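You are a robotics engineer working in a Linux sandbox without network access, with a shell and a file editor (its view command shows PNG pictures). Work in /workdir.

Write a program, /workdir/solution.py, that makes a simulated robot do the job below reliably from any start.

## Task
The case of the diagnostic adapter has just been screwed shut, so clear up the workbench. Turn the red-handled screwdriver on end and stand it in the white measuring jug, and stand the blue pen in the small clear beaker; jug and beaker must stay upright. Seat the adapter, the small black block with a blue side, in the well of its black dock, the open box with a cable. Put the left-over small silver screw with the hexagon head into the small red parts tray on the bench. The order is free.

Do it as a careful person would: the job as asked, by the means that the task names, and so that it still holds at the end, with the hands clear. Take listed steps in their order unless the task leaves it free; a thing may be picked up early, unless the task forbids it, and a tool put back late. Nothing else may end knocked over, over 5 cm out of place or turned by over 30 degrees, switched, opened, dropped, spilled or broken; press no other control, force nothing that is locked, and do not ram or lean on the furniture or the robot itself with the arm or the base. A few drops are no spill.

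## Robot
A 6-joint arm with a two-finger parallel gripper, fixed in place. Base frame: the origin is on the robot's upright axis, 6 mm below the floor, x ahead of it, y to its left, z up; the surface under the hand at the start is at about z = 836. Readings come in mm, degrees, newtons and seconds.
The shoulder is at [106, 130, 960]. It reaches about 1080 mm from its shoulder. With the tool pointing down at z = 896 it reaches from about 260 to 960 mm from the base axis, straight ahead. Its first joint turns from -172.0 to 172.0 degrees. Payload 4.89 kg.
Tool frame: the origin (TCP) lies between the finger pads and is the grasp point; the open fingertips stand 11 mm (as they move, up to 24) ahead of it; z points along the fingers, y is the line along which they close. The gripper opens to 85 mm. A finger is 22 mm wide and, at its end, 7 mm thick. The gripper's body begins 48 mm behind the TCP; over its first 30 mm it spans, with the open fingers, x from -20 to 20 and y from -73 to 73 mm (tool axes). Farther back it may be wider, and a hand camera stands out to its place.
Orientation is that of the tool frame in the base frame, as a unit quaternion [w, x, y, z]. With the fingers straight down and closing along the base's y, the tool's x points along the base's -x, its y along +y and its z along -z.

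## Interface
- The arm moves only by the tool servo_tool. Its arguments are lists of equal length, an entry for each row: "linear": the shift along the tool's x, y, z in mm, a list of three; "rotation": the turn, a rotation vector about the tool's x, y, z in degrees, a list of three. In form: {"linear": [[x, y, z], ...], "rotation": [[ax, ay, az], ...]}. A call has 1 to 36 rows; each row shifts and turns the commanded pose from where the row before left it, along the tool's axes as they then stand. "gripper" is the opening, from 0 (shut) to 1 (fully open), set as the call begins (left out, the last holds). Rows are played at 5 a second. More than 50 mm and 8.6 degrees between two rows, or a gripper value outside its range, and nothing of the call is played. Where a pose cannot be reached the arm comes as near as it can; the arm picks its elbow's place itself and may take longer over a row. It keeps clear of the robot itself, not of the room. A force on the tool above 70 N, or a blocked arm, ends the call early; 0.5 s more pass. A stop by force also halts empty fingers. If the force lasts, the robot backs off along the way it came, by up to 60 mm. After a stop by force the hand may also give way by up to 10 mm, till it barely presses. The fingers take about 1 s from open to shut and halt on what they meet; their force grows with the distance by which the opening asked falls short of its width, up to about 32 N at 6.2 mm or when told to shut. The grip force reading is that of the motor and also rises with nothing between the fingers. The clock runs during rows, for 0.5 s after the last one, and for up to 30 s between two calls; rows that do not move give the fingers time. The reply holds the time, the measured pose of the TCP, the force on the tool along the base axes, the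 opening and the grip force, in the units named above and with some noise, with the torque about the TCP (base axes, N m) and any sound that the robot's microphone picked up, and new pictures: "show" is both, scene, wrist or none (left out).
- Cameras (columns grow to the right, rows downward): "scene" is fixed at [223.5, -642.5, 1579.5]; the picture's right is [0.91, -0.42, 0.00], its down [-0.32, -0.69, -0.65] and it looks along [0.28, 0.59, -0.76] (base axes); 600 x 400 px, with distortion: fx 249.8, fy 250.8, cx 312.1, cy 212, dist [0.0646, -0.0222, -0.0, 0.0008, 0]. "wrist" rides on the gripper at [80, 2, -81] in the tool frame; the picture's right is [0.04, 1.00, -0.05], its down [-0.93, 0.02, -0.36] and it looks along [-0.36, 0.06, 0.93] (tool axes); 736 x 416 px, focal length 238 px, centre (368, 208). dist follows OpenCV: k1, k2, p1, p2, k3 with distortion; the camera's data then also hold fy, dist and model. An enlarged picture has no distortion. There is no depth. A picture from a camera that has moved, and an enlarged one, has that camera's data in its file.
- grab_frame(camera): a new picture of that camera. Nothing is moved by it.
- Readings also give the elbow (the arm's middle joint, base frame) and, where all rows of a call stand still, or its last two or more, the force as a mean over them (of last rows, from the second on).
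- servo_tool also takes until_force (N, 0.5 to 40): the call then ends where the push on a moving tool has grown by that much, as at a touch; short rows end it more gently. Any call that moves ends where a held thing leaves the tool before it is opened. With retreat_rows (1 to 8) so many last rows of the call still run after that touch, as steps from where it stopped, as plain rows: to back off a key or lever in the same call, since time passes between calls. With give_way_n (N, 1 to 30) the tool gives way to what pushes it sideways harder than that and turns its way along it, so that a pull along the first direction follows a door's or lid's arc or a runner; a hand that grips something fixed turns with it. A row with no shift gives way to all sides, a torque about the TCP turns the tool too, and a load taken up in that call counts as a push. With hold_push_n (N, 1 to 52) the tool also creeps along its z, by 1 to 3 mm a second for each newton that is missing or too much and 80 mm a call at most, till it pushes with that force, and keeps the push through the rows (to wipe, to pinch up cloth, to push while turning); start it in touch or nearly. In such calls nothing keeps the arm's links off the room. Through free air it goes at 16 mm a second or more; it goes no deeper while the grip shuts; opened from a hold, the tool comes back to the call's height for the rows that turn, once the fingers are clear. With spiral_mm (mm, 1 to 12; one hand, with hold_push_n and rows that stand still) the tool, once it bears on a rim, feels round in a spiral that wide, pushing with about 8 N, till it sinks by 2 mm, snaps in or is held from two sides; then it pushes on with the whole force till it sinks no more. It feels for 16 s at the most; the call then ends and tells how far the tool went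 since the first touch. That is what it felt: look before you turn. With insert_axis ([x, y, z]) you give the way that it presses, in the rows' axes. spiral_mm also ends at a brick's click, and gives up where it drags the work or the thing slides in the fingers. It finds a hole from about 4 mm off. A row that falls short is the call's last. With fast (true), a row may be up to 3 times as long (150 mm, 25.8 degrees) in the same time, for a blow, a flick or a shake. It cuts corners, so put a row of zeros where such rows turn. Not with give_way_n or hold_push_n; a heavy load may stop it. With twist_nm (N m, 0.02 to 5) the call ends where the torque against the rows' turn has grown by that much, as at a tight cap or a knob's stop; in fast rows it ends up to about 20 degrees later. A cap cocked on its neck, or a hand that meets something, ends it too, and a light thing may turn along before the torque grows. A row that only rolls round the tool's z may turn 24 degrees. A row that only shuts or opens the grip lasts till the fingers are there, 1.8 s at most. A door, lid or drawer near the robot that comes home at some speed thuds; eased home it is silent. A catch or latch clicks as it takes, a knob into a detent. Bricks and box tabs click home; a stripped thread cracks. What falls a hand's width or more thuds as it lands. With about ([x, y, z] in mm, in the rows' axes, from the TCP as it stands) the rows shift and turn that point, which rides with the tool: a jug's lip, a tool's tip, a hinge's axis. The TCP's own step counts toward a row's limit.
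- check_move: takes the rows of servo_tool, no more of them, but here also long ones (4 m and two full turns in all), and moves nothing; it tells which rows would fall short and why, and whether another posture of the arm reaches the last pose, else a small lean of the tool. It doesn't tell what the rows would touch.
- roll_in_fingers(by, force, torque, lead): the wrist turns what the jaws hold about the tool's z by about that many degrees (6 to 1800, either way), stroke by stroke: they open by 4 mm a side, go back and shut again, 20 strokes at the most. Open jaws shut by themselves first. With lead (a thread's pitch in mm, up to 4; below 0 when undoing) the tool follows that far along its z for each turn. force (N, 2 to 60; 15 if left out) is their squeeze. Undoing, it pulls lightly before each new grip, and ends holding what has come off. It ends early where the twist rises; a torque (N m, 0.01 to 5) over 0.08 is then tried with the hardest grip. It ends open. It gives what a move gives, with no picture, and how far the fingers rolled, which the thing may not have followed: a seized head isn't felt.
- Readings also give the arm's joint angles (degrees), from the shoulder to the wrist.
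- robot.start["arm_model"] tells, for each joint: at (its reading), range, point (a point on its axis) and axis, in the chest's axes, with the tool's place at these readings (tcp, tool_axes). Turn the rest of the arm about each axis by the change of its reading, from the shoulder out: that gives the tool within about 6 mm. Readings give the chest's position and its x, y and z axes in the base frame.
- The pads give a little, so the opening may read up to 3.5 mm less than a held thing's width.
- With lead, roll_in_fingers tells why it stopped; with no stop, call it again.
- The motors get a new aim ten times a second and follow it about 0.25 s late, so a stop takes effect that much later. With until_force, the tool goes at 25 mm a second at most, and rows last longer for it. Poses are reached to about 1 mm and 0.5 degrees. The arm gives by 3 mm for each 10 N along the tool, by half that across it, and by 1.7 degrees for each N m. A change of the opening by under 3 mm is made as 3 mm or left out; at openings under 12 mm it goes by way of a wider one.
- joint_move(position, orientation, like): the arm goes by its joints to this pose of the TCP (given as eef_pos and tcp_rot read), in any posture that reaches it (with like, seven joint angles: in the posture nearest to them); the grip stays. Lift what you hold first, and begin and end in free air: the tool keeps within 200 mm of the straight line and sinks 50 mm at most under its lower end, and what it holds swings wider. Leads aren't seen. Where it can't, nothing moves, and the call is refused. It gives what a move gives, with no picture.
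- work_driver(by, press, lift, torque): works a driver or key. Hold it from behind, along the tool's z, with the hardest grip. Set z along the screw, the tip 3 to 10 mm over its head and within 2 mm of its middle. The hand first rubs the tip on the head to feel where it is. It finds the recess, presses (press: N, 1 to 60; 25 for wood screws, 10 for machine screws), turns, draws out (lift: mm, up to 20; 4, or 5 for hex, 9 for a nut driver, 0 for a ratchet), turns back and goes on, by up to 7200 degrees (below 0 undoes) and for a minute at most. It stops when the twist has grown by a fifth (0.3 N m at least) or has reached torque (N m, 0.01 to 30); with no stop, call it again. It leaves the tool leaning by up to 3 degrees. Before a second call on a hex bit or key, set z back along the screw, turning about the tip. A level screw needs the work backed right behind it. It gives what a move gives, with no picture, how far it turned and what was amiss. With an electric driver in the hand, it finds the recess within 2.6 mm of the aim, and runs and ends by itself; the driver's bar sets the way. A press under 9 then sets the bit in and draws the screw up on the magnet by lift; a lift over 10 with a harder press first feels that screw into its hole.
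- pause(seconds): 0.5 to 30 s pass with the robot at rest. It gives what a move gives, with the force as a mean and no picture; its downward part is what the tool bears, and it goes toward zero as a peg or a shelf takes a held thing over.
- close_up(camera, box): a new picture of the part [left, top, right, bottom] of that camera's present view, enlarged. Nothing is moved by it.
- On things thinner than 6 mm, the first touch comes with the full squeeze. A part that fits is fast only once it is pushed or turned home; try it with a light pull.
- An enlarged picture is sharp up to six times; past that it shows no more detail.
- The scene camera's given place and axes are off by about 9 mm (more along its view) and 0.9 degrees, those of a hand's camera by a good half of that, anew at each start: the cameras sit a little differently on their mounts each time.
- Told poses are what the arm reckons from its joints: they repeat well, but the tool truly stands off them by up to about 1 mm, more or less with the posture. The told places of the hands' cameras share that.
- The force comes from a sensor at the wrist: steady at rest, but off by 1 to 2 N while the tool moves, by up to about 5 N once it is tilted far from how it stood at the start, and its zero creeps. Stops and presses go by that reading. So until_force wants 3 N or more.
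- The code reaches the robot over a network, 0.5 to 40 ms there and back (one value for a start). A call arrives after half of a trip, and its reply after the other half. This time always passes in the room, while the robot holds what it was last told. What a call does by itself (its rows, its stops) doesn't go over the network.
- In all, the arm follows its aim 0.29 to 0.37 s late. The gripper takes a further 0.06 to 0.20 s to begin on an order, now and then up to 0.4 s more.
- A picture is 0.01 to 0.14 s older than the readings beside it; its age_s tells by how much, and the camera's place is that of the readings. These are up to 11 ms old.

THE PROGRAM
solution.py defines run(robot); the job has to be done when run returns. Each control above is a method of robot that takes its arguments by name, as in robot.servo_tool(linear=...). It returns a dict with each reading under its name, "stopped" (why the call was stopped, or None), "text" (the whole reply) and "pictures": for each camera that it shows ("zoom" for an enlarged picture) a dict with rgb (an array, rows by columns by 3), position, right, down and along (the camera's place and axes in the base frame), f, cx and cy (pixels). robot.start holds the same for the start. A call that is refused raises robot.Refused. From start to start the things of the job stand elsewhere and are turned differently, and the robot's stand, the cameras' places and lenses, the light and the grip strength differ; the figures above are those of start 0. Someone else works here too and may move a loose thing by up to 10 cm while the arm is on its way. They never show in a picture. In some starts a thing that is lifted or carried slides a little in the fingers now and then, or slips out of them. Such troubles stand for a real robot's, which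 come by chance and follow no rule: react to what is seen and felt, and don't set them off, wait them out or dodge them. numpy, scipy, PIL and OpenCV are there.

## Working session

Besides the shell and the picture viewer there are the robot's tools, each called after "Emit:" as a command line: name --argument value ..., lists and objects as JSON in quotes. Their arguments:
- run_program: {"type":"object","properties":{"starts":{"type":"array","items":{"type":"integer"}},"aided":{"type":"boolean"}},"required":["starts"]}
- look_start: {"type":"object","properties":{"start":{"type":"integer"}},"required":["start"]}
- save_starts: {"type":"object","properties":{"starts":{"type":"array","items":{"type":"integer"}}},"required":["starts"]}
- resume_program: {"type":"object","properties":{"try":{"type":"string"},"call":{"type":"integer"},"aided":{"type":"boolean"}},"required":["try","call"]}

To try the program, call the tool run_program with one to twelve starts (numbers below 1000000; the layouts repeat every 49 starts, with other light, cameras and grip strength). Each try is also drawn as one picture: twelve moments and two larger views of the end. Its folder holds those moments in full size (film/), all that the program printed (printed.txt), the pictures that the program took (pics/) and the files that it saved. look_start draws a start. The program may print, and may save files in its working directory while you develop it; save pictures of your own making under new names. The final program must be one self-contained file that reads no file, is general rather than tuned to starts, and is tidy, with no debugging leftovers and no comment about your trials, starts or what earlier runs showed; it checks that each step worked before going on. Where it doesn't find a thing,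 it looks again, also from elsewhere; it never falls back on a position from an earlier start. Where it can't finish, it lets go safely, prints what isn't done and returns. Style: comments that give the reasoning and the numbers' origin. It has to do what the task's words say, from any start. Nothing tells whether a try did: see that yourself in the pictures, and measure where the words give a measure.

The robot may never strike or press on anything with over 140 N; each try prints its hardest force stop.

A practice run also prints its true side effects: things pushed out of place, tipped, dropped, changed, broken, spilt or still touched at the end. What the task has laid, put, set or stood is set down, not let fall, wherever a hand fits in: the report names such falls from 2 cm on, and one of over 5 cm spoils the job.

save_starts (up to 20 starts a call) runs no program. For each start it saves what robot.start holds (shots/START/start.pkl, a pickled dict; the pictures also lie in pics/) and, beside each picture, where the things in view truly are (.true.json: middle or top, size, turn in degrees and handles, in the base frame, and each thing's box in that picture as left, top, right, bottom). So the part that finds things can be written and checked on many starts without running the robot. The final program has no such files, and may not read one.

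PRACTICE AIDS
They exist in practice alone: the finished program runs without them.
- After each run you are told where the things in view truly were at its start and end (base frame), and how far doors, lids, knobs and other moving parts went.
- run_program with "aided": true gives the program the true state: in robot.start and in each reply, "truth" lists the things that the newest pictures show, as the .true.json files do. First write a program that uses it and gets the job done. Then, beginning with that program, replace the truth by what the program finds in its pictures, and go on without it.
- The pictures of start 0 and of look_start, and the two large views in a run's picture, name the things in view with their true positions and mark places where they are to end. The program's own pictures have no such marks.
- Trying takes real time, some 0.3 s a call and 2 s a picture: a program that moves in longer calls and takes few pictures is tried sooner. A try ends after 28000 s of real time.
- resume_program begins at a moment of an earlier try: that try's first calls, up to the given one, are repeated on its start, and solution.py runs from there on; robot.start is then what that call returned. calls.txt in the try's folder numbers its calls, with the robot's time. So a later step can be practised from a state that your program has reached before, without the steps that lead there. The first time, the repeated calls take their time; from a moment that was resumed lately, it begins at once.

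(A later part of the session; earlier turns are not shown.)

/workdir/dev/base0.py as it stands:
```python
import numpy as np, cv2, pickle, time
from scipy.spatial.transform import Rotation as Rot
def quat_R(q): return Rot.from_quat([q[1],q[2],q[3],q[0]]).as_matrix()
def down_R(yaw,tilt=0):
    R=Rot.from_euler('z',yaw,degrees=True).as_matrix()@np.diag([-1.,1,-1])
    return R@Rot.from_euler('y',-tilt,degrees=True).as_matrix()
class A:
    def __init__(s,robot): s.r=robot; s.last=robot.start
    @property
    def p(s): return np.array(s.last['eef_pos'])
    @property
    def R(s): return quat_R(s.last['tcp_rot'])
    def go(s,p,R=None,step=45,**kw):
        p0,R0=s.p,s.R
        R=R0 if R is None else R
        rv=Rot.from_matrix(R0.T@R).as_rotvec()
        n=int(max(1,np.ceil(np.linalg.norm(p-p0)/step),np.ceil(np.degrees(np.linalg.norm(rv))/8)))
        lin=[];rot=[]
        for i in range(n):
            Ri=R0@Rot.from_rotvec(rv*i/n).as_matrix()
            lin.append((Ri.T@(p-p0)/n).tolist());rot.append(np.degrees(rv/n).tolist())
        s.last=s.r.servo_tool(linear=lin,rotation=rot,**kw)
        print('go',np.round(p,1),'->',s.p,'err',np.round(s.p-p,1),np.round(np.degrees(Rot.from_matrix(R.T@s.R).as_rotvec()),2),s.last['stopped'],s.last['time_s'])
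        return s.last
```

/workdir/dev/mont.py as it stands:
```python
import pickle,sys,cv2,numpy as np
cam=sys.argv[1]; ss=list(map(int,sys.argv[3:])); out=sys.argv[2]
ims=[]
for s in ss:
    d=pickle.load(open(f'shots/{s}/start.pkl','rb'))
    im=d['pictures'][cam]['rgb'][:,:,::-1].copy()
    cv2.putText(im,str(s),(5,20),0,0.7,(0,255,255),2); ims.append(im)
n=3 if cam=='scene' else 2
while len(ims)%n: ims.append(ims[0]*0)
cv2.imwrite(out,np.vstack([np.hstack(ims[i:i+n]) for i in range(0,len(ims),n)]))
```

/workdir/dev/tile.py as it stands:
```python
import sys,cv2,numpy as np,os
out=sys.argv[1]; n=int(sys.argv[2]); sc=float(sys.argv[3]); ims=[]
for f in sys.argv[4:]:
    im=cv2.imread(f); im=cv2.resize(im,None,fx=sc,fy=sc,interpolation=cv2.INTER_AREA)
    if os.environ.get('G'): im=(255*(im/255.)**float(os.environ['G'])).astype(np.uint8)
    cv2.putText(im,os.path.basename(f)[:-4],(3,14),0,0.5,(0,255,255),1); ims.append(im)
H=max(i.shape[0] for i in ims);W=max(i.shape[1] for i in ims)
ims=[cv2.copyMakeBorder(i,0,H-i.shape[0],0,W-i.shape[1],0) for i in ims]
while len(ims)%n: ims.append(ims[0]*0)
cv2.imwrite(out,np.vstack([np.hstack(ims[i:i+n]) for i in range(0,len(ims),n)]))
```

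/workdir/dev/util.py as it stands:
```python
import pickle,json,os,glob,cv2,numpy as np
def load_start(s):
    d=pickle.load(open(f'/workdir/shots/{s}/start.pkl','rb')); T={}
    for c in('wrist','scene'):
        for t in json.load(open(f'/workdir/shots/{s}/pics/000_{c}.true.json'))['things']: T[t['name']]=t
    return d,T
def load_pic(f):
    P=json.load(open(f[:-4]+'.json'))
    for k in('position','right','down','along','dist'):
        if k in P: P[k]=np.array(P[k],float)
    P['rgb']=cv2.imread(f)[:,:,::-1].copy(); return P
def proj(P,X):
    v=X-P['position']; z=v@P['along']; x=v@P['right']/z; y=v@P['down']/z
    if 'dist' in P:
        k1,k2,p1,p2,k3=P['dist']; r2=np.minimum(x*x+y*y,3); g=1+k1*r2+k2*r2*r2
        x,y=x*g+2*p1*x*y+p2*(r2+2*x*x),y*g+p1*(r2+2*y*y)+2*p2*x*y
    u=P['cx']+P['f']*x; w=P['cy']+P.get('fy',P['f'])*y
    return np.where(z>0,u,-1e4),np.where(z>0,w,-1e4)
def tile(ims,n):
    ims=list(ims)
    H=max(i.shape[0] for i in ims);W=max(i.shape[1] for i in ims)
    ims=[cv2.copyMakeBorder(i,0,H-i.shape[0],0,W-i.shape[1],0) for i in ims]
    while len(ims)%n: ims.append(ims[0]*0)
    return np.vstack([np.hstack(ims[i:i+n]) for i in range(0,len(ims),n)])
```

Emit:
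run_program --starts '[33]' --aided true

```text
start 33: the program ran to its end; ended at 40 s after 23 calls; force stops 0; side effects: none; picture: runs/005_start33/film.png
truly, at the start (base frame, mm): screwdriver middle [568.0, -60.0, 838.0], turned 113.0 degrees; measuring jug middle [239.0, -371.0, 889.0], turned -169.0 degrees; pen middle [655.0, 61.0, 831.0], turned 140.0 degrees; beaker middle [791.0, -600.0, 864.0], turned -53.0 degrees; diagnostic adapter middle [762.0, -259.0, 851.0], turned -25.0 degrees; adapter dock well top [934.0, -247.0, 836.0], turned -140.0 degrees; adapter dock middle [934.0, -247.0, 842.0], turned -140.0 degrees; eight millimetre bolt middle [559.0, -171.0, 832.0], turned -49.0 degrees; parts tray middle [777.0, 177.0, 841.0], turned 159.0 degrees; sanitiser pump middle [791.0, -461.0, 1011.0], slid to -0.0 (shut 0.0, open 13.0); report sheet middle [630.0, -408.0, 827.0], its own corners [[454.0, -453.0, 826.0], [614.0, -589.0, 827.0], [806.0, -362.0, 827.0], [646.0, -227.0, 827.0]], 100% lying open
truly, at the end (base frame, mm): screwdriver middle [568.0, -60.0, 838.0], turned 113.0 degrees; measuring jug middle [239.0, -371.0, 889.0], turned -169.0 degrees; pen middle [655.0, 61.0, 831.0], turned 140.0 degrees; beaker middle [791.0, -600.0, 864.0], turned -53.0 degrees; diagnostic adapter middle [762.0, -259.0, 851.0], turned -25.0 degrees; adapter dock well top [934.0, -247.0, 836.0], turned -140.0 degrees; adapter dock middle [934.0, -247.0, 842.0], turned -140.0 degrees; eight millimetre bolt middle [559.0, -171.0, 832.0], turned -49.0 degrees; parts tray middle [777.0, 177.0, 841.0], turned 159.0 degrees; report sheet middle [630.0, -408.0, 827.0], its own corners [[454.0, -453.0, 826.0], [614.0, -589.0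, 827.0], [806.0, -362.0, 827.0], [646.0, -227.0, 827.0]], 100% lying open; car key middle [470.0, -551.0, 834.0], turned -49.0 degrees; sanitiser bottle middle [800.0, -469.0, 904.0], turned -129.0 degrees; rubber stamp middle [862.0, -386.0, 865.0], turned -91.0 degrees; sanitiser pump middle [791.0, -461.0, 1011.0], slid to -0.0 (shut 0.0, open 13.0)
truly, parts that move: sanitiser pump slides from 0 (shut) to 13 (open) mm: -0 at the start, -0 to -0 on the way, -0 at the end
 106.1, 86.9, -34.7] [0.1, 0.1, 0.3] 85.3
go [ 600. -200. 1000.] err [34.  86.1 -4.2] [ -2.11  -3.83 -33.67] None 19.7 [-25.7, 14.9, 0.0, 94.2, 106.0, 87.0, -124.5] [0.1, 0.5, 0.6] 85.3
go [ 600. -200. 1000.] err [34.  86.1 -4.1] [ -2.11  -3.83 -33.67] None 22.9 [-25.7, 14.9, 0.0, 94.2, 106.0, 87.0, -124.4] [0.3, 0.4, 0.6] 8.1
go [ 450. -280.  880.] err [100.8  24.8 -12.8] [ -4.09   1.98 -33.94] None 26.5 [-42.5, 19.8, 0.0, 108.7, 124.7, 87.8, -51.5] [0.0, 0.9, 0.1] 30.0
go [ 450. -280.  835.] err [100.3  25.9  16.5] [ -3.98   1.95 -33.94] stopped in row 1: the force on the tool changed by as much as was asked; the commanded pose now lies on the row's line, as far along as the tool got 28.1 [-42.4, 21.2, 0.0, 109.8, 127.1, 87.8, -51.5] [0.1, 0.4, 0.9] 30.0
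time_s: 28.1
eef_pos: [550.3, -254.1, 851.5]
tcp_rot: [-0.009, -0.078, 0.996, 0.037]
force: [0.1, 0.4, 0.9]
ft_torque: [-0.04, -0.03, -0.01]
finger_gap: 30.0
gripper_force: 0.2
joint angles: [-42.4, 21.2, 0.0, 109.8, 127.1, 87.8, -51.5]
elbow: [178.0, -98.1, 1355.9]
joints allow a turn about the tool's z of: [220.0, -120.0]
chest position: [-0.1, 0.2, 960.0]
chest axes: [[1.0, 0.0, 0.0], [0.0, 1.0, 0.0], [0.0, 0.0, 1.0]]
stopped in row 1: the force on the tool changed by as much as was asked; the commanded pose now lies on the row's line, as far along as the tool got
time_s: 29.1
eef_pos: [550.3, -254.1, 851.5]
tcp_rot: [-0.009, -0.078, 0.996, 0.038]
force: [-0.1, 0.0, 0.8]
mean force: [0.16, 0.23, 0.94]
ft_torque: [0.01, -0.06, -0.01]
finger_gap: 30.0
gripper_force: 0.1
joint angles: [-42.4, 21.2, 0.0, 109.7, 127.1, 87.8, -51.5]
elbow: [178.0, -98.1, 1355.9]
chest position: [-0.1, 0.2, 960.0]
chest axes: [[1.0, 0.0, 0.0], [0.0, 1.0, 0.0], [0.0, 0.0, 1.0]]
[550.3, -254.1, 853.9] [0.22, 0.25, -0.06]
[550.1, -254.2, 855.9] [0.25, 0.26, -0.45]
[551.0, -255.5, 875.6] [-0.24, -0.25, 0.24]
[551.0, -255.5, 875.5] [-0.11, -0.42, 0.06]
[549.8, -255.2, 875.5] [0.08, -0.28, 0.16]
[549.6, -256.1, 875.6] [0.07, -0.29, 0.41]
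[548.6, -255.7, 875.5] [-0.4, -0.14, 0.47]
time_s: 39.7
eef_pos: [548.6, -255.7, 875.6]
tcp_rot: [-0.009, -0.074, 0.997, 0.038]
force: [-0.2, -0.3, 0.1]
mean force: [-0.27, -0.21, 0.24]
ft_torque: [0.04, -0.04, -0.01]
finger_gap: 0.0
gripper_force: 76.7
joint angles: [-42.7, 18.9, 0.0, 108.5, 123.6, 87.8, -51.3]
elbow: [165.9, -88.1, 1362.1]
joints allow a turn about the tool's z of: [220.0, -120.0]
chest position: [-0.1, 0.2, 960.0]
chest axes: [[1.0, 0.0, 0.0], [0.0, 1.0, 0.0], [0.0, 0.0, 1.0]]
```

```bash
cd /workdir; G=0.7 python3 dev/tile.py /tmp/a.png 3 0.7 $(ls runs/*start33/pics/*wrist.png | sed -n '2,7p') runs/*start33/pics/*zoom.png
```

```text
(no output)
```

View /tmp/a.png

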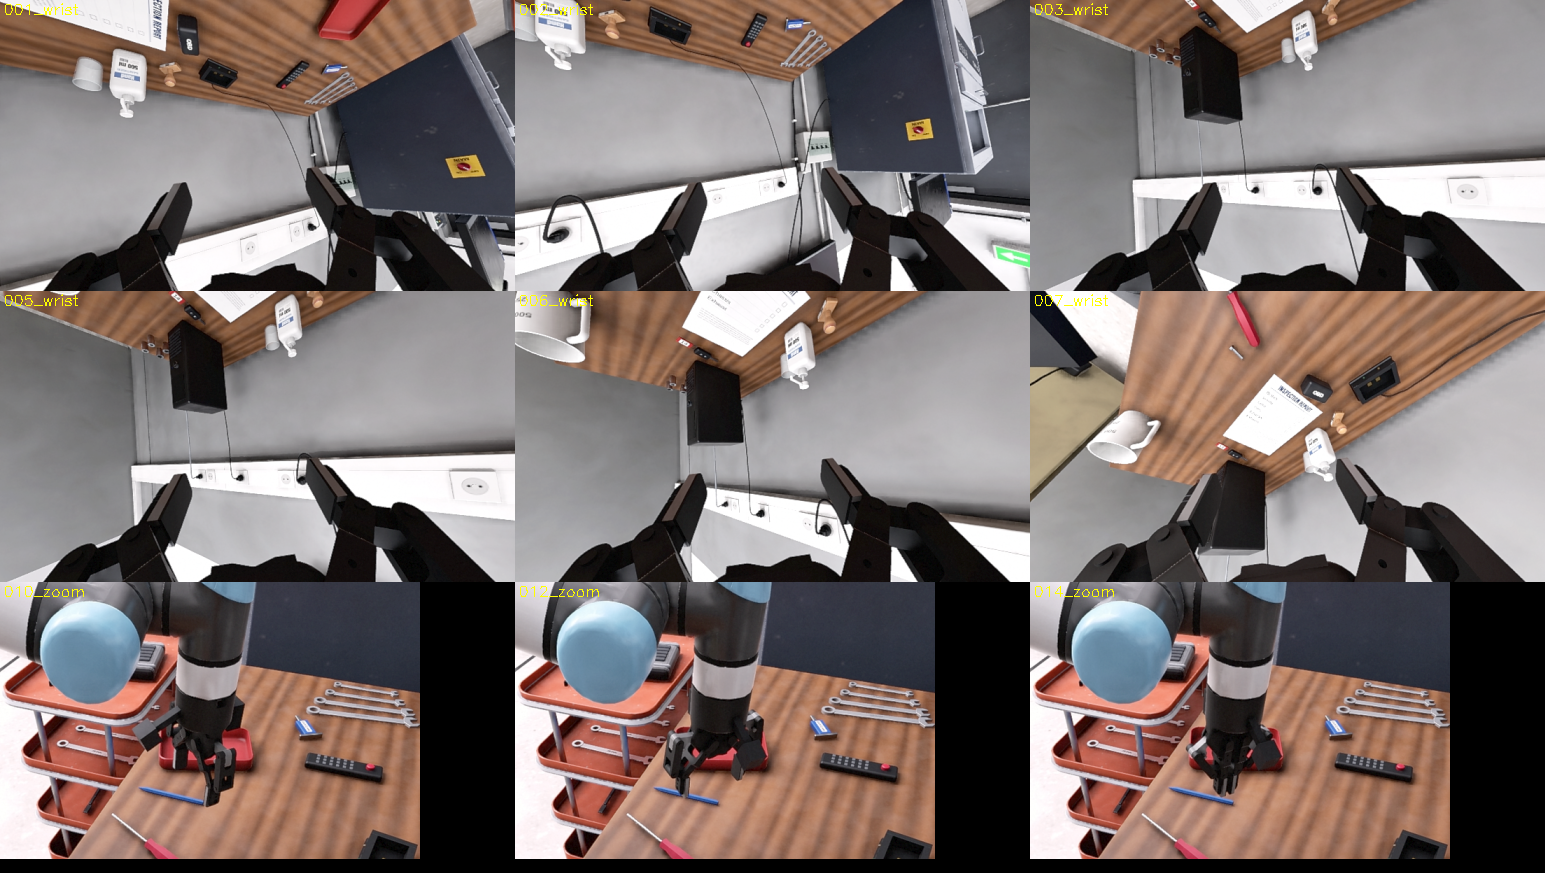

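```bash
cd /workdir; head -8 runs/005_start33/printed.txt | cut -c1-330; cat > dev/geo.py <<'E'
import sys; sys.path.insert(0,'dev')
from util import *
from base0 import quat_R
log=pickle.load(open('runs/005_start33/log.pkl','rb'))
print(log[4]['text'][-400:]); print(list(log[4].keys()))
ims=[]
for l in log:
    if 'zoom' not in l['pictures']: continue
    P=l['pictures']['zoom']; R=quat_R(l['tcp_rot']); p=np.array(l['eef_pos'])
    im=cv2.resize((255*(P['rgb'][:,:,::-1]/255.)**.5).astype(np.uint8),None,fx=3,fy=3,interpolation=cv2.INTER_CUBIC)
    print(R.T@(P['position']-p))
    for x in(-80,-40,0,40,80,120):
        for z in (0,-40,-80,-120,-160):
            u,v=proj(P,p+R@[x,0,z]); cv2.circle(im,(int(u*3),int(v*3)),3,(0,255,0),-1)
    for y in(-80,-40,40,80):
        for z in (0,-40,-80,-120,-160):
            u,v=proj(P,p+R@[0,y,z]); cv2.circle(im,(int(u*3),int(v*3)),3,(0,0,255),-1)
    ims.append(im[250:1000,500:1200])
cv2.imwrite('/tmp/a.png',cv2.resize(np.hstack(ims),None,fx=.75,fy=.75,interpolation=cv2.INTER_AREA))
Ps=[l['pictures']['wrist'] for l in log if 'wrist' in l['pictures']]
yaw,du,dv=json.load(open('dev/benchframes.json'))['33']; c,sn=np.cos(np.radians(yaw)),np.sin(np.radians(yaw))
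def tri(obs):
    A=np.zeros((3,3));b=np.zeros(3)
    for i,u,v in obs:
        u=(u%515)/.7; v=(v%291)/.7
        P=Ps[i]; d=P['along']+P['right']*(u-368)/P['f']+P['down']*(v-208)/P['f']; d/=np.linalg.norm(d); M=np.eye(3)-np.outer(d,d); A+=M;b+=M@P['position']
    p=np.linalg.solve(A,b); return np.round([c*p[0]+sn*p[1]-du,-sn*p[0]+c*p[1]-dv,p[2]-826])
print('plug',tri([(2,556,235),(3,1318,189),(4,303,479),(5,826,531)]))
print('socket',tri([(3,1467,191),(4,474,486),(1,250,246)]))
print('socket2',tri([(3,1302,189),(4,286,478),(5,806,523)]))
print('trunk corner',tri([(3,1133,180),(4,132,465),(5,677,484)]))
print('cabinet',tri([(1,465,166),(2,919,129)]))
print('bench corner',tri([(1,312,116),(2,793,81)]))
print('pump',tri([(1,127,112),(3,1307,68),(4,292,353),(5,803,385)]))
E
python3 dev/geo.py
```

```text
go [ 560. -100. 1250.] err [ 0.  -0.2  0.6] [-0.1  -0.09  0.04] None 2.5 [-36.6, -22.8, 0.0, 115.6, 139.7, 69.8, -17.8] [0.6, -1.1, -0.2] 85.3
go [ 560.  100. 1350.] err [0.3 0.1 0.5] [-0.24  0.19 -0.07] None 4.6 [0.3, -20.2, 0.0, 106.2, 145.4, 98.7, 5.2] [0.7, -1.5, -0.8] 85.3
go [ 520. -100. 1350.] err [ 0.2 -0.4  0.6] [ 0.05 -0.15 -0.08] None 7.3 [-5.6, -12.6, 0.0, 97.2, 121.3, 141.5, 46.2] [-0.1, -1.6, -2.1] 85.3
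go [ 520. -100. 1350.] err [0.7 0.  0.2] [-30.06   4.33 -15.89] None 8.4 [-4.2, -10.3, 0.0, 93.9, 112.1, 145.8, 56.3] [-0.8, -1.2, -2.1] 85.3
go [ 600. -200. 1250.] err [39.9 68.2 -5.2] [-28.1    3.84 -18.79] None 10.3 [-6.7, 9.3, 0.0, 83.9, 107.3, 144.5, 71.7] [-0.2, -1.6, -1.8] 85.3
go [ 600. -200. 1200.] err [39.  71.6 -4.7] [-12.27   3.73 -31.65] None 12.5 [-17.6, 9.9, 0.0, 75.7, 92.5, 109.7, 67.1] [0.1, 0.0, -0.5] 85.3
go [ 600. -200. 1000.] err [33.3 86.4 -4.3] [ -3.98   1.95 -33.71] None 16.2 [-25.8, 14.8, 0.0, 94.4, 106.1, 86.9, -34.7] [0.1, 0.1, 0.3] 85.3
go [ 600. -200. 1000.] err [34.  86.1 -4.2] [ -2.11  -3.83 -33.67] None 19.7 [-25.7, 14.9, 0.0, 94.2, 106.0, 87.0, -124.5] [0.1, 0.5, 0.6] 85.3
ap: 85.3
gripper_force: 0.0
joint angles: [-4.2, -10.3, 0.0, 93.9, 112.1, 145.8, 56.3]
elbow: [-15.0, 12.1, 1378.0]
out of reach, approached as far as the arm can: row 2 (row 2: the arm would meet the robot's body; short by 0.0 mm and 7.0 degrees)
joints allow a turn about the tool's z of: [0.0, 0.0]
chest position: [-0.1, 0.2, 960.0]
chest axes: [[1.0, 0.0, 0.0], [0.0, 1.0, 0.0], [0.0, 0.0, 1.0]]
['stopped', 'text', 'time_s', 'eef_pos', 'tcp_rot', 'force', 'ft_torque', 'finger_gap', 'gripper_force', 'joint angles', 'elbow', 'out of reach, approached as far as the arm can', "joints allow a turn about the tool's z of", 'chest position', 'chest axes', 'truth', 'pictures']
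[ 313.29246829 -454.85024549 -445.90886232]
[ 455.45716909  315.02019088 -443.98212403]
[ 455.46451712  315.01862273 -443.88240669]
plug [1047. -211.  656.]
socket [1038.  237.  647.]
socket2 [1048. -287.  650.]
trunk corner [ 1096. -2216.   604.]
cabinet [ 545. 1049.  436.]
bench corner [1034.  755.   31.]
pump [ 921. -157.  189.]
```

View /tmp/a.png

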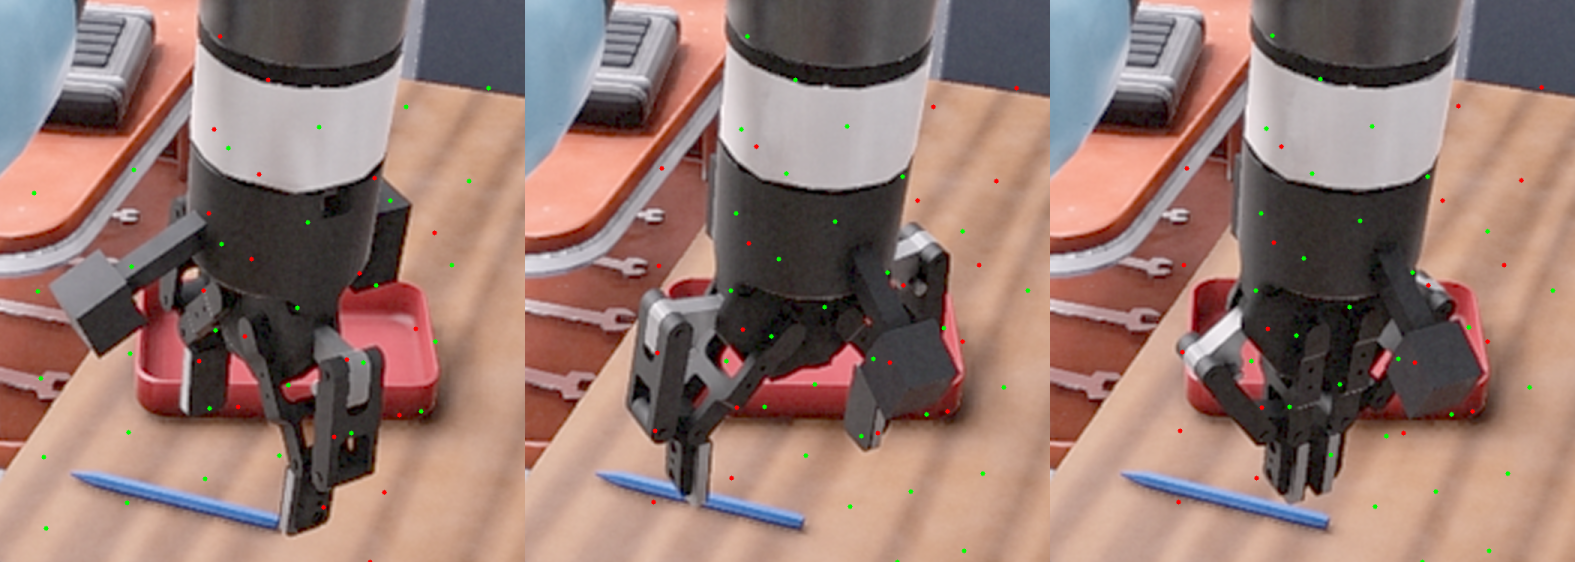

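```bash
cd /workdir; python3 dev/mont.py scene /tmp/a.png 10 11 12 13 14 15 16 17 18 19 20 21 22 23 24 25 26 27 28 29 30 31 32 33 34 35 36 37 38 39; python3 -c "
import cv2,numpy as np
a=cv2.imread('/tmp/a.png'); a=np.hstack([a[:2000],a[2000:]]); cv2.imwrite('/tmp/a.png',cv2.resize(a,None,fx=.52,fy=.52,interpolation=cv2.INTER_AREA))"
```

```text
(no output)
```

View /tmp/a.png

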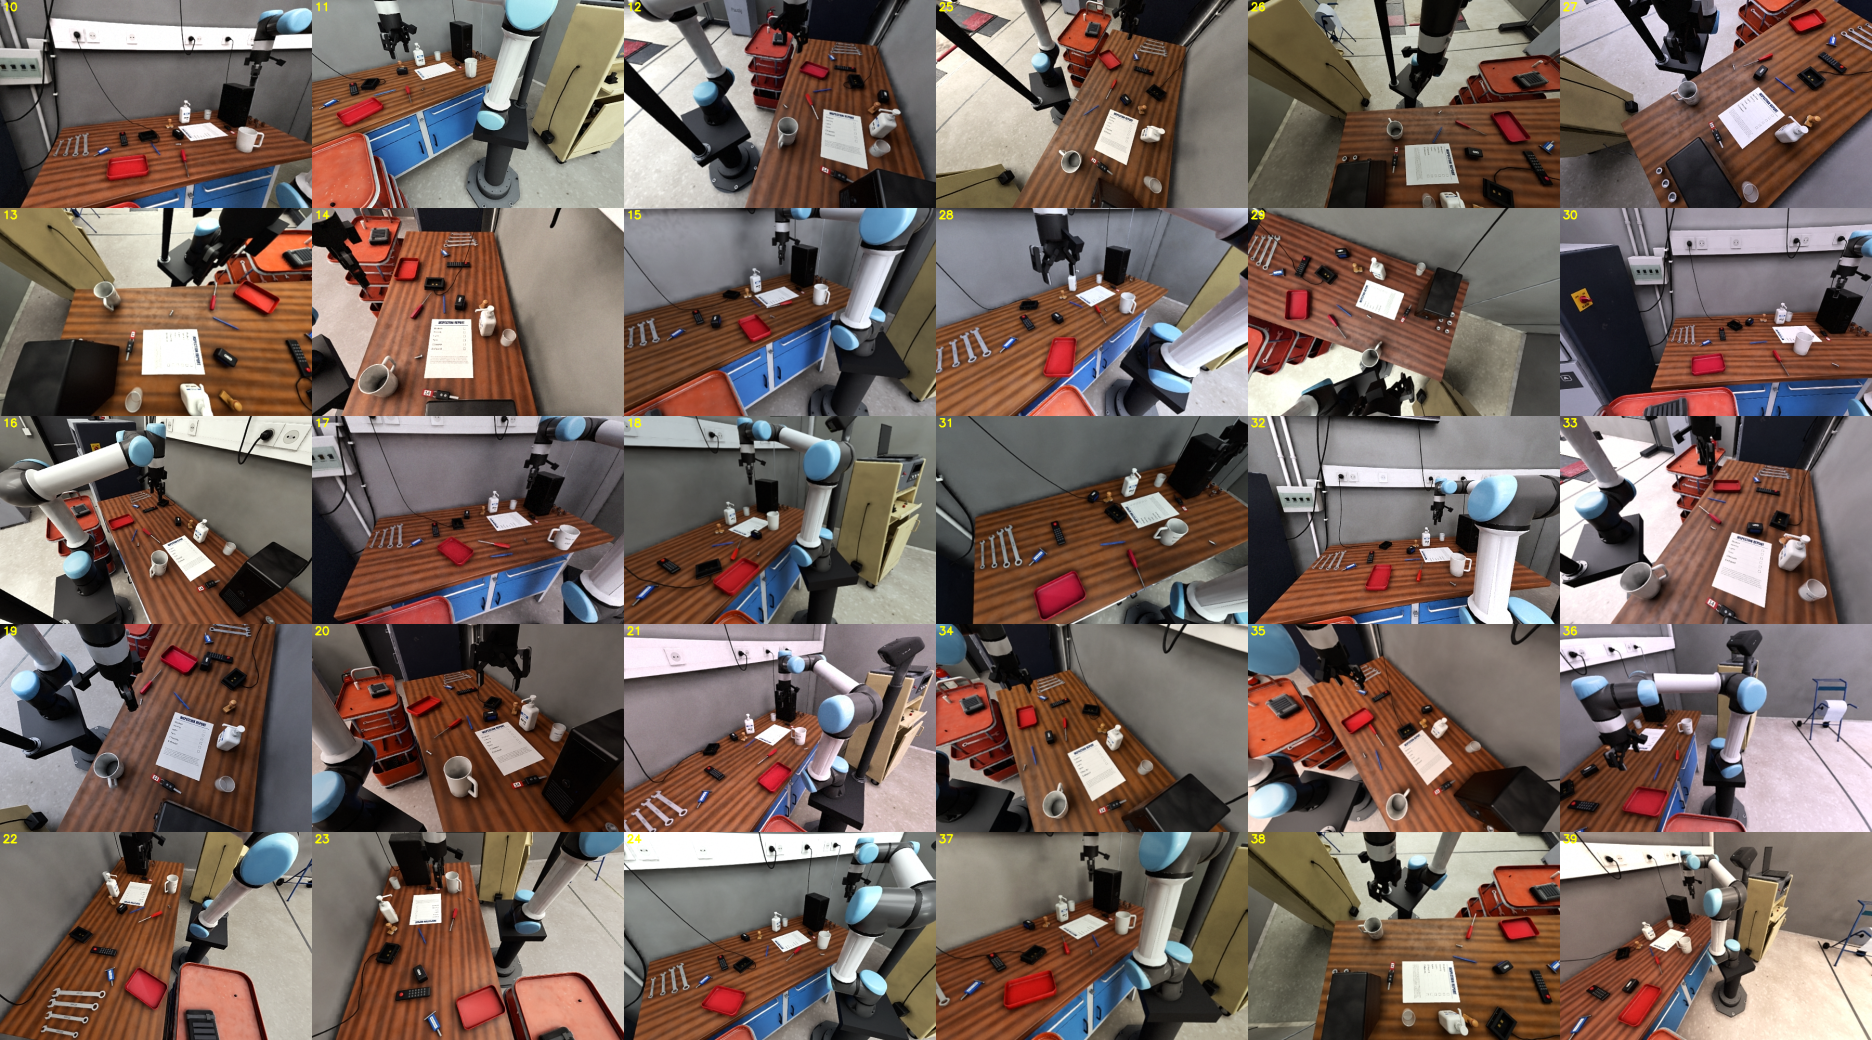

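```bash
cd /workdir; cat > dev/col.py <<'E'
import sys; sys.path.insert(0,'dev')
from util import *
B=json.load(open('dev/benchframes.json'))
def stats(P,T,s):
    yaw,du,dv=B[str(s)]; c,sn=np.cos(np.radians(yaw)),np.sin(np.radians(yaw)); z=T['pen']['foot_top_z'][0]
    fb=lambda u,v:np.stack([c*(u+du)-sn*(v+dv),sn*(u+du)+c*(v+dv),u*0+z],-1)
    L=np.log(cv2.GaussianBlur(P['rgb'].astype('f'),(0,0),.6)+6); F=np.dstack([L[...,0]-L[...,1],L[...,1]-L[...,2],L[...,1]])
    def samp(X,q=50):
        a,b=proj(P,X.reshape(-1,3)); k=(a>1)&(a<735)&(b>1)&(b<390)&~((b>235)&(abs(a-368)>70))
        if k.sum()<3: return np.full(3,np.nan)
        return np.percentile(F[b[k].astype(int),a[k].astype(int)],q,axis=0)
    line=lambda n,l0,l1,dz=0:np.array(T[n]['centre'])+[0,0,dz]+np.linspace(l0,l1,15)[:,None]*[np.cos(np.radians(T[n]['yaw'])),np.sin(np.radians(T[n]['yaw'])),0]
    W=fb(*np.meshgrid(np.arange(400,1080,10.),np.arange(-750,750,10.)))
    w=samp(W)
    o='%2d wood %s'%(s,w)
    for n,X in(('paper',fb(*np.meshgrid(np.arange(680,850,10.),np.arange(-330,-100,10.)))),('scr',line('screwdriver',-80,-30)),('tray',line('parts tray',-60,60,-10)),('pen',line('pen',-40,40)),('bea',line('beaker',-10,10)),('ada',line('diagnostic adapter',-30,30))):
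        o+=' %s%s'%(n,samp(X)-w)
    print(o)
np.set_printoptions(formatter={'float':lambda x:'%5.2f'%x},linewidth=200)
for s in range(0,40,2):
    d,T=load_start(s); stats(d['pictures']['wrist'],T,s)
d,T=load_start(0)
for f in sorted(glob.glob('runs/003_start0/pics/*.png'))[2:8]: print(f[-9:-4],end=''); stats(load_pic(f),T,0)
E
python3 dev/col.py
```

```text
 0 wood [ 0.56  0.42  4.13] paper[-0.50 -0.49  1.16] scr[ 1.15 -0.91 -0.52] tray[  nan   nan   nan] pen[-0.50 -1.08 -0.33] bea[-0.52 -0.49  1.06] ada[-0.52 -0.50 -0.87]
 2 wood [ 0.37  0.29  4.21] paper[-0.44 -0.28  1.23] scr[ 0.65 -0.42 -0.17] tray[  nan   nan   nan] pen[-0.14 -0.37 -0.12] bea[  nan   nan   nan] ada[  nan   nan   nan]
 4 wood [ 0.56  0.22  4.17] paper[-0.52 -0.27  1.26] scr[ 1.64 -1.07 -1.20] tray[ 0.96 -0.63 -0.45] pen[ 0.01 -0.16 -0.45] bea[-0.53 -0.26  1.03] ada[  nan   nan   nan]
 6 wood [ 0.58  0.48  4.25] paper[-0.54 -0.47  1.20] scr[ 1.07 -0.63 -0.58] tray[  nan   nan   nan] pen[-1.00 -1.17  0.15] bea[  nan   nan   nan] ada[-0.48 -0.49 -0.66]
 8 wood [ 0.56  0.29  4.25] paper[-0.53 -0.30  1.15] scr[ 0.76 -0.40 -0.45] tray[ 1.06 -0.59 -0.66] pen[-0.80 -0.96  0.10] bea[-0.53 -0.30  0.83] ada[  nan   nan   nan]
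10 wood [ 0.45  0.55  4.18] paper[-0.50 -0.49  1.30] scr[  nan   nan   nan] tray[  nan   nan   nan] pen[  nan   nan   nan] bea[  nan   nan   nan] ada[-0.51 -0.48 -0.88]
12 wood [ 0.54  0.29  4.25] paper[-0.48 -0.33  1.21] scr[ 1.02 -0.34 -0.47] tray[ 1.06 -0.77 -0.52] pen[-0.16 -0.63 -0.07] bea[-0.50 -0.33  0.98] ada[  nan   nan   nan]
14 wood [ 0.48  0.55  4.30] paper[-0.50 -0.52  1.21] scr[ 0.71 -0.61 -0.21] tray[ 0.89  0.11 -0.31] pen[-0.46 -1.06  0.13] bea[  nan   nan   nan] ada[-0.46 -0.53 -0.36]
16 wood [ 0.47  0.50  4.30] paper[-0.50 -0.44  1.17] scr[ 0.79 -0.44 -0.40] tray[ 0.77 -0.31 -0.25] pen[-0.13 -0.35  0.03] bea[  nan   nan   nan] ada[-0.44 -0.47 -0.88]
18 wood [ 0.50  0.41  4.04] paper[-0.46 -0.35  1.25] scr[ 1.20  0.08 -0.60] tray[ 0.66 -0.38 -0.07] pen[-0.71 -1.05  0.15] bea[-0.47 -0.35  1.07] ada[-0.44 -0.34 -0.14]
20 wood [ 0.66  0.29  4.01] paper[-0.58 -0.27  1.33] scr[ 2.23 -0.80 -2.13] tray[ 1.43 -0.80 -0.75] pen[  nan   nan   nan] bea[  nan   nan   nan] ada[-0.49 -0.51 -1.19]
22 wood [ 0.56  0.40  4.27] paper[-0.56 -0.40  1.16] scr[ 0.79 -0.54 -0.20] tray[ 1.02 -0.90 -0.50] pen[-0.86 -1.10  0.00] bea[  nan   nan   nan] ada[-0.54 -0.49 -0.99]
24 wood [ 0.48  0.49  4.32] paper[-0.50 -0.40  1.20] scr[ 1.10 -0.64 -0.61] tray[  nan   nan   nan] pen[-0.81 -1.12  0.03] bea[  nan   nan   nan] ada[-0.49 -0.43 -0.82]
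26 wood [ 0.52  0.62  4.18] paper[-0.49 -0.53  1.24] scr[ 0.69 -0.31 -0.13] tray[  nan   nan   nan] pen[-0.26 -0.87 -0.32] bea[  nan   nan   nan] ada[-0.46 -0.55 -0.58]
28 wood [ 0.54  0.45  4.38] paper[-0.46 -0.42  1.08] scr[ 0.99 -0.42 -0.62] tray[ 0.79 -0.51 -0.27] pen[  nan   nan   nan] bea[  nan   nan   nan] ada[-0.45 -0.49 -0.40]
30 wood [ 0.55  0.33  4.16] paper[-0.50 -0.37  1.21] scr[ 1.14 -0.44 -1.18] tray[  nan   nan   nan] pen[-0.29 -0.66 -0.09] bea[  nan   nan   nan] ada[-1.00 -1.25 -0.75]
32 wood [ 0.58  0.48  4.14] paper[-0.52 -0.49  1.13] scr[ 0.70 -0.17 -0.18] tray[  nan   nan   nan] pen[-0.93 -1.18  0.15] bea[-0.53 -0.49  0.98] ada[-0.50 -0.49 -0.62]
34 wood [ 0.51  0.59  4.28] paper[-0.54 -0.55  1.23] scr[ 1.51 -0.93 -0.96] tray[ 1.02 -0.77 -0.44] pen[-0.96 -1.19  0.44] bea[-0.54 -0.54  0.92] ada[-0.54 -0.58 -0.49]
36 wood [ 0.45  0.51  4.14] paper[-0.47 -0.52  1.23] scr[ 0.91 -0.18 -0.32] tray[ 0.89 -0.55 -0.31] pen[-0.88 -1.17  0.22] bea[  nan   nan   nan] ada[  nan   nan   nan]
38 wood [ 0.42  0.53  4.02] paper[-0.41 -0.49  1.26] scr[  nan   nan   nan] tray[  nan   nan   nan] pen[-0.71 -1.15  0.14] bea[  nan   nan   nan] ada[-0.44 -0.73 -0.42]
wrist 0 wood [ 0.55  0.40  4.19] paper[-0.50 -0.47  1.12] scr[ 1.40 -0.99 -0.81] tray[  nan   nan   nan] pen[-1.42 -1.34 -0.60] bea[  nan   nan   nan] ada[  nan   nan   nan]
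_zoom 0 wood [ 0.40  0.57  4.28] paper[  nan   nan   nan] scr[ 1.25 -0.67 -0.67] tray[  nan   nan   nan] pen[  nan   nan   nan] bea[  nan   nan   nan] ada[  nan   nan   nan]
wrist 0 wood [ 0.57  0.42  4.11] paper[-0.51 -0.48  1.10] scr[ 0.94 -0.82 -0.37] tray[  nan   nan   nan] pen[-0.33 -0.92 -0.34] bea[  nan   nan   nan] ada[-0.55 -0.52 -0.84]
_zoom 0 wood [ 0.39  0.54  4.45] paper[  nan   nan   nan] scr[  nan   nan   nan] tray[  nan   nan   nan] pen[-0.71 -1.26 -0.72] bea[  nan   nan   nan] ada[-0.39 -0.58 -1.00]
wrist 0 wood [ 0.56  0.40  4.09] paper[-0.50 -0.47  1.14] scr[ 1.35 -0.97 -0.70] tray[  nan   nan   nan] pen[  nan   nan   nan] bea[  nan   nan   nan] ada[-0.51 -0.50 -0.44]
_zoom 0 wood [ 0.41  0.62  4.31] paper[  nan   nan   nan] scr[  nan   nan   nan] tray[  nan   nan   nan] pen[  nan   nan   nan] bea[  nan   nan   nan] ada[  nan   nan   nan]
```

```bash
cd /workdir; mkdir -p src; cat > src/10_geometry.py <<'E'
import itertools
from dataclasses import dataclass

import cv2
import numpy as np
from scipy.optimize import least_squares
from scipy.sparse.csgraph import dijkstra
from scipy.spatial.transform import Rotation


class Setback(Exception):
    """A step did not work out; the caller looks again and tries anew."""


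# --------------------------------------------------------------------------- geometry
# Poses are 4 x 4 matrices in mm; most helpers also take whole stacks of them.

def pose(axes=np.eye(3), origin=np.zeros(3)):
    axes, origin = np.asarray(axes, float), np.asarray(origin, float)
    out = np.zeros(np.broadcast_shapes(axes.shape[:-2], origin.shape[:-1]) + (4, 4))
    out[..., :3, :3], out[..., :3, 3], out[..., 3, 3] = axes, origin, 1
    return out


def vector(x, y, z):
    return np.stack(np.broadcast_arrays(x, y, z), -1).astype(float)


def shift(x=0, y=0, z=0):
    return pose(origin=vector(x, y, z))


def turn(axis, degrees):
    """Rotation about the x, y or z axis."""
    angle = np.radians(degrees)
    i, j = {"x": (1, 2), "y": (2, 0), "z": (0, 1)}[axis]
    out = pose(origin=np.zeros(np.shape(angle) + (3,)))
    out[..., i, i] = out[..., j, j] = np.cos(angle)
    out[..., j, i], out[..., i, j] = np.sin(angle), -np.sin(angle)
    return out


def nudge(six):
    """The pose for a rotation vector in degrees and a shift in mm."""
    return pose(Rotation.from_rotvec(six[:3], degrees=True).as_matrix(), six[3:])


def inverse(frame):
    back = np.swapaxes(frame[..., :3, :3], -1, -2)
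    return pose(back, -(back @ frame[..., :3, 3:])[..., 0])


def apply(frame, points):
    """Points (n x 3) given in a frame, or in each of a stack of frames, as seen from outside."""
    return np.asarray(points, float) @ np.swapaxes(frame[..., :3, :3], -1, -2) + frame[..., None, :3, 3]


def step_between(first, second):
    """Shift (mm) and rotation vector (degrees) that lead from one pose to the other, in the first's axes."""
    step = inverse(first) @ second
    return step[..., :3, 3], Rotation.from_matrix(step[..., :3, :3]).as_rotvec(degrees=True)


def length(vectors):
    return np.linalg.norm(vectors, axis=-1)


def unit(vectors):
    return vectors / length(vectors)[..., None]


def wrapped(degrees):
    return (degrees + 180) % 360 - 180


def ramp(value, zero, one):
    """0 at `zero`, 1 at `one`, linear between and flat beyond."""
    return np.clip((value - zero) / (one - zero), 0, 1)


def combinations(*choices):
    """One flat array for each list of choices, together running through all their combinations."""
    return [grid.ravel() for grid in np.meshgrid(*choices, indexing="ij")]


def distance_to_segment(points, start, end):
    along = end - start
    share = np.clip(((points - start) * along).sum(-1) / (along * along).sum(-1), 0, 1)
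    return length(points - start - share[..., None] * along)


E
cat > src/20_kinematics.py <<'E'
# --------------------------------------------------------------------------- the arm's shape

FULL_GAP = 85.0
PAD_HALF_WIDTH = 11.0


def fingertip(gap):
    """How far the fingertips stand ahead of the TCP. They swing on 57.5 mm links: 11 mm open, 24 mm shut."""
    return np.sqrt(57.5 ** 2 - (gap / 2 - 5.5) ** 2) - 33.2


def hand_spheres(gap, camera):
    """Spheres (x, y, z, radius) round the hand in the tool frame; sizes from the data sheet and pictures of it."""
    tip, inner = fingertip(gap), gap / 2
    spheres = []
    for x, side in itertools.product((-7, 7), (-1, 1)):
        spheres += [(x, side * (inner + 4), tip - back, 5) for back in (4, 13, 22, 31)]
        spheres += [(x, side * (inner + 10), tip - 44, 12), (x, side * (inner + 24), tip - 53, 12),
                    (x, side * 57, -74, 17)]
    spheres += [(0, -14, -92, 33), (0, 14, -92, 33), (-46, 0, -103, 22), (-46, 0, -125, 22), (55, 0, -110, 15),
                (*(camera[:3, 3] - 14 * camera[:3, 2]), 25), (0, 0, -125, 42), (0, 0, -155, 42)]
    return np.array(spheres, float)


def hand_outline(gap):
    """Convex pieces (corner points, tool frame) of the parts of the hand that its own camera sees."""
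    tip, inner = fingertip(gap), gap / 2
    profiles = [(11, [(inner, tip), (inner + 8, tip), (inner + 14, tip - 38), (inner, tip - 38)]),
                (20, [(inner, tip - 38), (inner + 32, tip - 44), (72, -80), (30, -90), (5, -76)]),
                (38, [(0, -70), (30, -70), (42, -90), (0, -90)]), (20, [(0, -62), (25, -62), (0, -90)])]
    return [np.array([(x, side * y, z) for x in (-half, half) for y, z in profile], float)
            for half, profile in profiles for side in (-1, 1)]


class Kinematics:
    """Closed-form kinematics of the arm in the posture it starts in: elbow up, wrist not flipped."""

    # The listed third joint is a rigid stand-in.
    REAL = [0, 1, 3, 4, 5, 6]
    # The post on the robot's stand behind the arm: foot, top and radius.
    MAST = (np.array([-150.0, -160, 700]), np.array([-150.0, -160, 1800]), 45)

    def __init__(self, start):
        model = start["arm_model"]
        points = np.array(model["point"], float)[self.REAL]
        axes = np.array(model["axis"], float)[self.REAL]
        self.root = points[0] + np.round(start["chest position"])
        self.upper_arm = length(np.cross(points[2] - points[1], axes[1]))
        self.forearm = length(np.cross(points[3] - points[2], axes[1]))
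        self.sideways = (points[5] - points[0]) @ axes[1]
        self.wrist = length(np.cross(points[5] - points[4], axes[5]))
        self.tool = (model["tcp"] - points[4]) @ axes[5]
        # Stay 4 degrees off the stops, and away from the stretched elbow and the folded wrist,
        # where small steps of the tool take large ones of the joints.
        self.limits = np.array(model["range"], float)[self.REAL] + [4, -4]
        self.limits[2, 0], self.limits[4] = 10, (20, 155)

    def frames(self, joints):
        """Frames at the shoulder, the elbow, the first wrist joint, the wrist's middle and the TCP."""
        q = np.moveaxis(joints, -1, 0)
        shoulder = pose(origin=self.root) @ turn("z", q[0])
        elbow = shoulder @ turn("y", q[1]) @ shift(z=self.upper_arm)
        wrist = elbow @ turn("y", q[2]) @ shift(z=self.forearm) @ turn("y", -q[3])
        middle = wrist @ shift(self.wrist, self.sideways)
        tool = middle @ turn("x", 90 - q[4]) @ turn("y", 180) @ turn("z", q[5]) @ shift(z=self.tool)
        return shoulder, elbow, wrist, middle, tool

    def tool_pose(self, joints):
        return self.frames(joints)[-1]

    def joints_for(self, tool):
        """Joint angles for tool poses, and whether they lie within the limits."""
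        along = tool[..., :3, 2]
        x, y, z = np.moveaxis(tool[..., :3, 3] - self.tool * along - self.root, -1, 0)
        out = np.sqrt(np.maximum(x * x + y * y - self.sideways ** 2, 0))
        swing = np.arctan2(y, x) - np.arctan2(self.sideways, out)
        pitch = np.arctan2(along[..., 0] * np.cos(swing) + along[..., 1] * np.sin(swing), -along[..., 2])
        roll = np.arcsin(np.clip(along[..., 0] * np.sin(swing) - along[..., 1] * np.cos(swing), -1, 1))
        out, z = out - self.wrist * np.cos(pitch), z - self.wrist * np.sin(pitch)
        a, b = self.upper_arm, self.forearm
        bend = np.arccos(np.clip((out * out + z * z - a * a - b * b) / (2 * a * b), -1, 1))
        lean = np.arctan2(out, z) - np.arctan2(b * np.sin(bend), a + b * np.cos(bend))
        joints = np.degrees(np.stack([swing, lean, bend, lean + bend + pitch, np.pi / 2 + roll, 0 * roll], -1))
        rest = inverse(self.tool_pose(joints)) @ tool
        joints[..., 5] = np.degrees(np.arctan2(rest[..., 1, 0], rest[..., 0, 0]))
        within = ((joints >= self.limits[:, 0]) & (joints <= self.limits[:, 1])).all(-1)
        return joints, within & (out > 60)

    def links(self, joints):
        """Capsules (start, end, radius) round the arm's castings, from the base out to the tool flange."""
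        shoulder, elbow, wrist, middle, tool = self.frames(joints)

        def at(frame, *point):
            return apply(frame, [point])

        side = self.sideways
        return [(at(shoulder, 0, 0, -170), at(shoulder, 0, 0, 15), 70),
                (at(shoulder, 0, side, 0), at(elbow, 0, side, 0), 62),
                (at(elbow, 0, side + 10, 0), at(elbow, 0, 15, 0), 62),
                (at(elbow, 0, 7, 0), at(wrist, 0, 7, 0), 43),
                (at(wrist, 0, -17, 0), at(wrist, 0, side, 0), 44),
                (at(wrist, -20, side, 0), at(middle, 0, 0, 0), 44),
                (at(tool, 0, 0, -self.tool - 20), at(tool, 0, 0, -180), 44)]


E
cat > dev/reach.py <<'E'
import sys; sys.path.insert(0,'dev')
from util import *
exec(open('src/10_geometry.py').read()+open('src/20_kinematics.py').read())
np.set_printoptions(precision=2,suppress=True,linewidth=200)
from base0 import quat_R
log=pickle.load(open('runs/005_start33/log.pkl','rb'))
K=Kinematics(log[0]); print(vars(K))
for l in log[:8]:
    T=pose(quat_R(l['tcp_rot']),l['eef_pos']); q=np.array(l['joint angles'])[K.REAL]
    print(*step_between(T,K.tool_pose(q)),K.joints_for(T)[0]-q)
# mast
A=np.zeros((3,3));b=np.zeros(3)
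for s,u,v in[(0,152,300),(2,62,293)]:
    P=load_start(s)[0]['pictures']['scene']
    x,y=cv2.undistortPoints(np.array([[[u,v]]],float),np.array([[P['f'],0,P['cx']],[0,P['fy'],P['cy']],[0,0,1]]),P['dist'])[0,0]
    d=unit(P['along']+x*P['right']+y*P['down']); print(P['position']+d*(797-P['position'][2])/d[2])
for s in range(40):
    d,T=load_start(s); z=T['pen']['foot_top_z'][0]; o=''
    for n in('adapter dock','diagnostic adapter'):
        t=T[n]; o+=' %s r=%4d'%(n[-6:],np.hypot(t['centre'][0]-60,t['centre'][1]))
        for name,yaws in(('side',(0,180)),('end',(90,270))):
            yaw,tilt=combinations(yaws,np.arange(-70,71,2.))
            G=shift(*t['centre'][:2],z+9+35+35)@turn('z',t['yaw']+yaw)@turn('y',180+tilt)@shift(z=-12)
            ok=K.joints_for(G)[1]; o+=' %s %4s'%(name,abs(tilt[ok]).min() if ok.any() else None)
    if 'side  0.0' not in o[:30] or 'side  0.0' not in o[30:]: print(s,o)
E
python3 dev/reach.py
```

```text
{'root': array([ 60.,   0., 960.]), 'upper_arm': np.float64(424.96499274671436), 'forearm': np.float64(392.01099745351434), 'sideways': np.float64(134.15434000000002), 'wrist': np.float64(99.94085561650604), 'tool': np.float64(242.04326), 'limits': array([[-166.,  166.],
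       [ -91.,  108.],
       [  10.,  160.],
       [ -62.,  269.],
       [  20.,  155.],
       [-171.,  171.]])}
[-0.11  0.16  0.36] [-0.03  0.09  0.01] [-0.03 -0.06  0.03  0.07 -0.02 -0.05]
[0.24 0.12 0.07] [-0.01 -0.03 -0.03] [ 0.01  0.02 -0.06 -0.06  0.03  0.03]
[-0.07  0.12  0.31] [0.05 0.02 0.05] [-0.05 -0.07  0.04  0.01 -0.09 -0.08]
[-0.05 -0.16  0.21] [ 0.1   0.09 -0.03] [ 0.04 -0.02  0.09  0.24  0.02 -0.09]
[ 0.28 -0.45  0.04] [ 0.02  0.03 -0.  ] [ 0.01  0.06 -0.06  0.05  0.02 -0.03]
[-0.4  -0.02 -0.7 ] [-0.04  0.03  0.02] [-0.03  0.03  0.08  0.09  0.03 -0.02]
[ 0.26 -0.22  0.77] [0.08 0.04 0.01] [ 0.01 -0.01 -0.08 -0.01  0.01 -0.02]
[0.08 0.03 0.5 ] [-0.    0.09 -0.09] [-0.02 -0.05  0.01  0.03 -0.05  0.07]
[ -95.67 -152.01  797.  ]
[ -74.86 -160.95  797.  ]
0  r dock r= 919 side  6.0 end 24.0 dapter r= 600 side  0.0 end  0.0
1  r dock r= 944 side 28.0 end 10.0 dapter r= 692 side  0.0 end  0.0
3  r dock r=1007 side 64.0 end 30.0 dapter r= 894 side  0.0 end  0.0
5  r dock r= 926 side  8.0 end 10.0 dapter r= 941 side 10.0 end 22.0
6  r dock r=1003 side 26.0 end None dapter r= 810 side  0.0 end  0.0
8  r dock r= 907 side None end  2.0 dapter r= 786 side  0.0 end  0.0
9  r dock r= 924 side 16.0 end  6.0 dapter r= 661 side  0.0 end  0.0
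11  r dock r= 912 side  8.0 end  4.0 dapter r= 849 side  0.0 end  0.0
12  r dock r= 960 side 48.0 end 16.0 dapter r=1042 side None end 40.0
13  r dock r= 939 side None end 10.0 dapter r= 684 side  0.0 end  0.0
15  r dock r= 954 side 12.0 end None dapter r= 817 side  0.0 end  0.0
16  r dock r= 940 side 10.0 end None dapter r= 768 side  0.0 end  0.0
19  r dock r=1009 side 30.0 end None dapter r= 888 side  0.0 end  0.0
21  r dock r= 918 side 12.0 end  6.0 dapter r= 873 side  0.0 end  0.0
24  r dock r= 762 side  0.0 end  0.0 dapter r= 966 side 16.0 end None
26  r dock r= 930 side 10.0 end 10.0 dapter r= 734 side  0.0 end  0.0
29  r dock r= 859 side  0.0 end  0.0 dapter r=1002 side None end 24.0
30  r dock r= 986 side 20.0 end None dapter r= 953 side 30.0 end 14.0
32  r dock r= 992 side None end 24.0 dapter r= 756 side  0.0 end  0.0
33  r dock r= 908 side  4.0 end  4.0 dapter r= 748 side  0.0 end  0.0
34  r dock r= 917 side  8.0 end  6.0 dapter r= 543 side  0.0 end  0.0
36  r dock r= 944 side 18.0 end 12.0 dapter r= 861 side  0.0 end  0.0
37  r dock r= 670 side  0.0 end  0.0 dapter r= 902 side  2.0 end  8.0
38  r dock r= 971 side None end 18.0 dapter r= 782 side  0.0 end  0.0
39  r dock r= 943 side 22.0 end 12.0 dapter r= 732 side  0.0 end  0.0
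```

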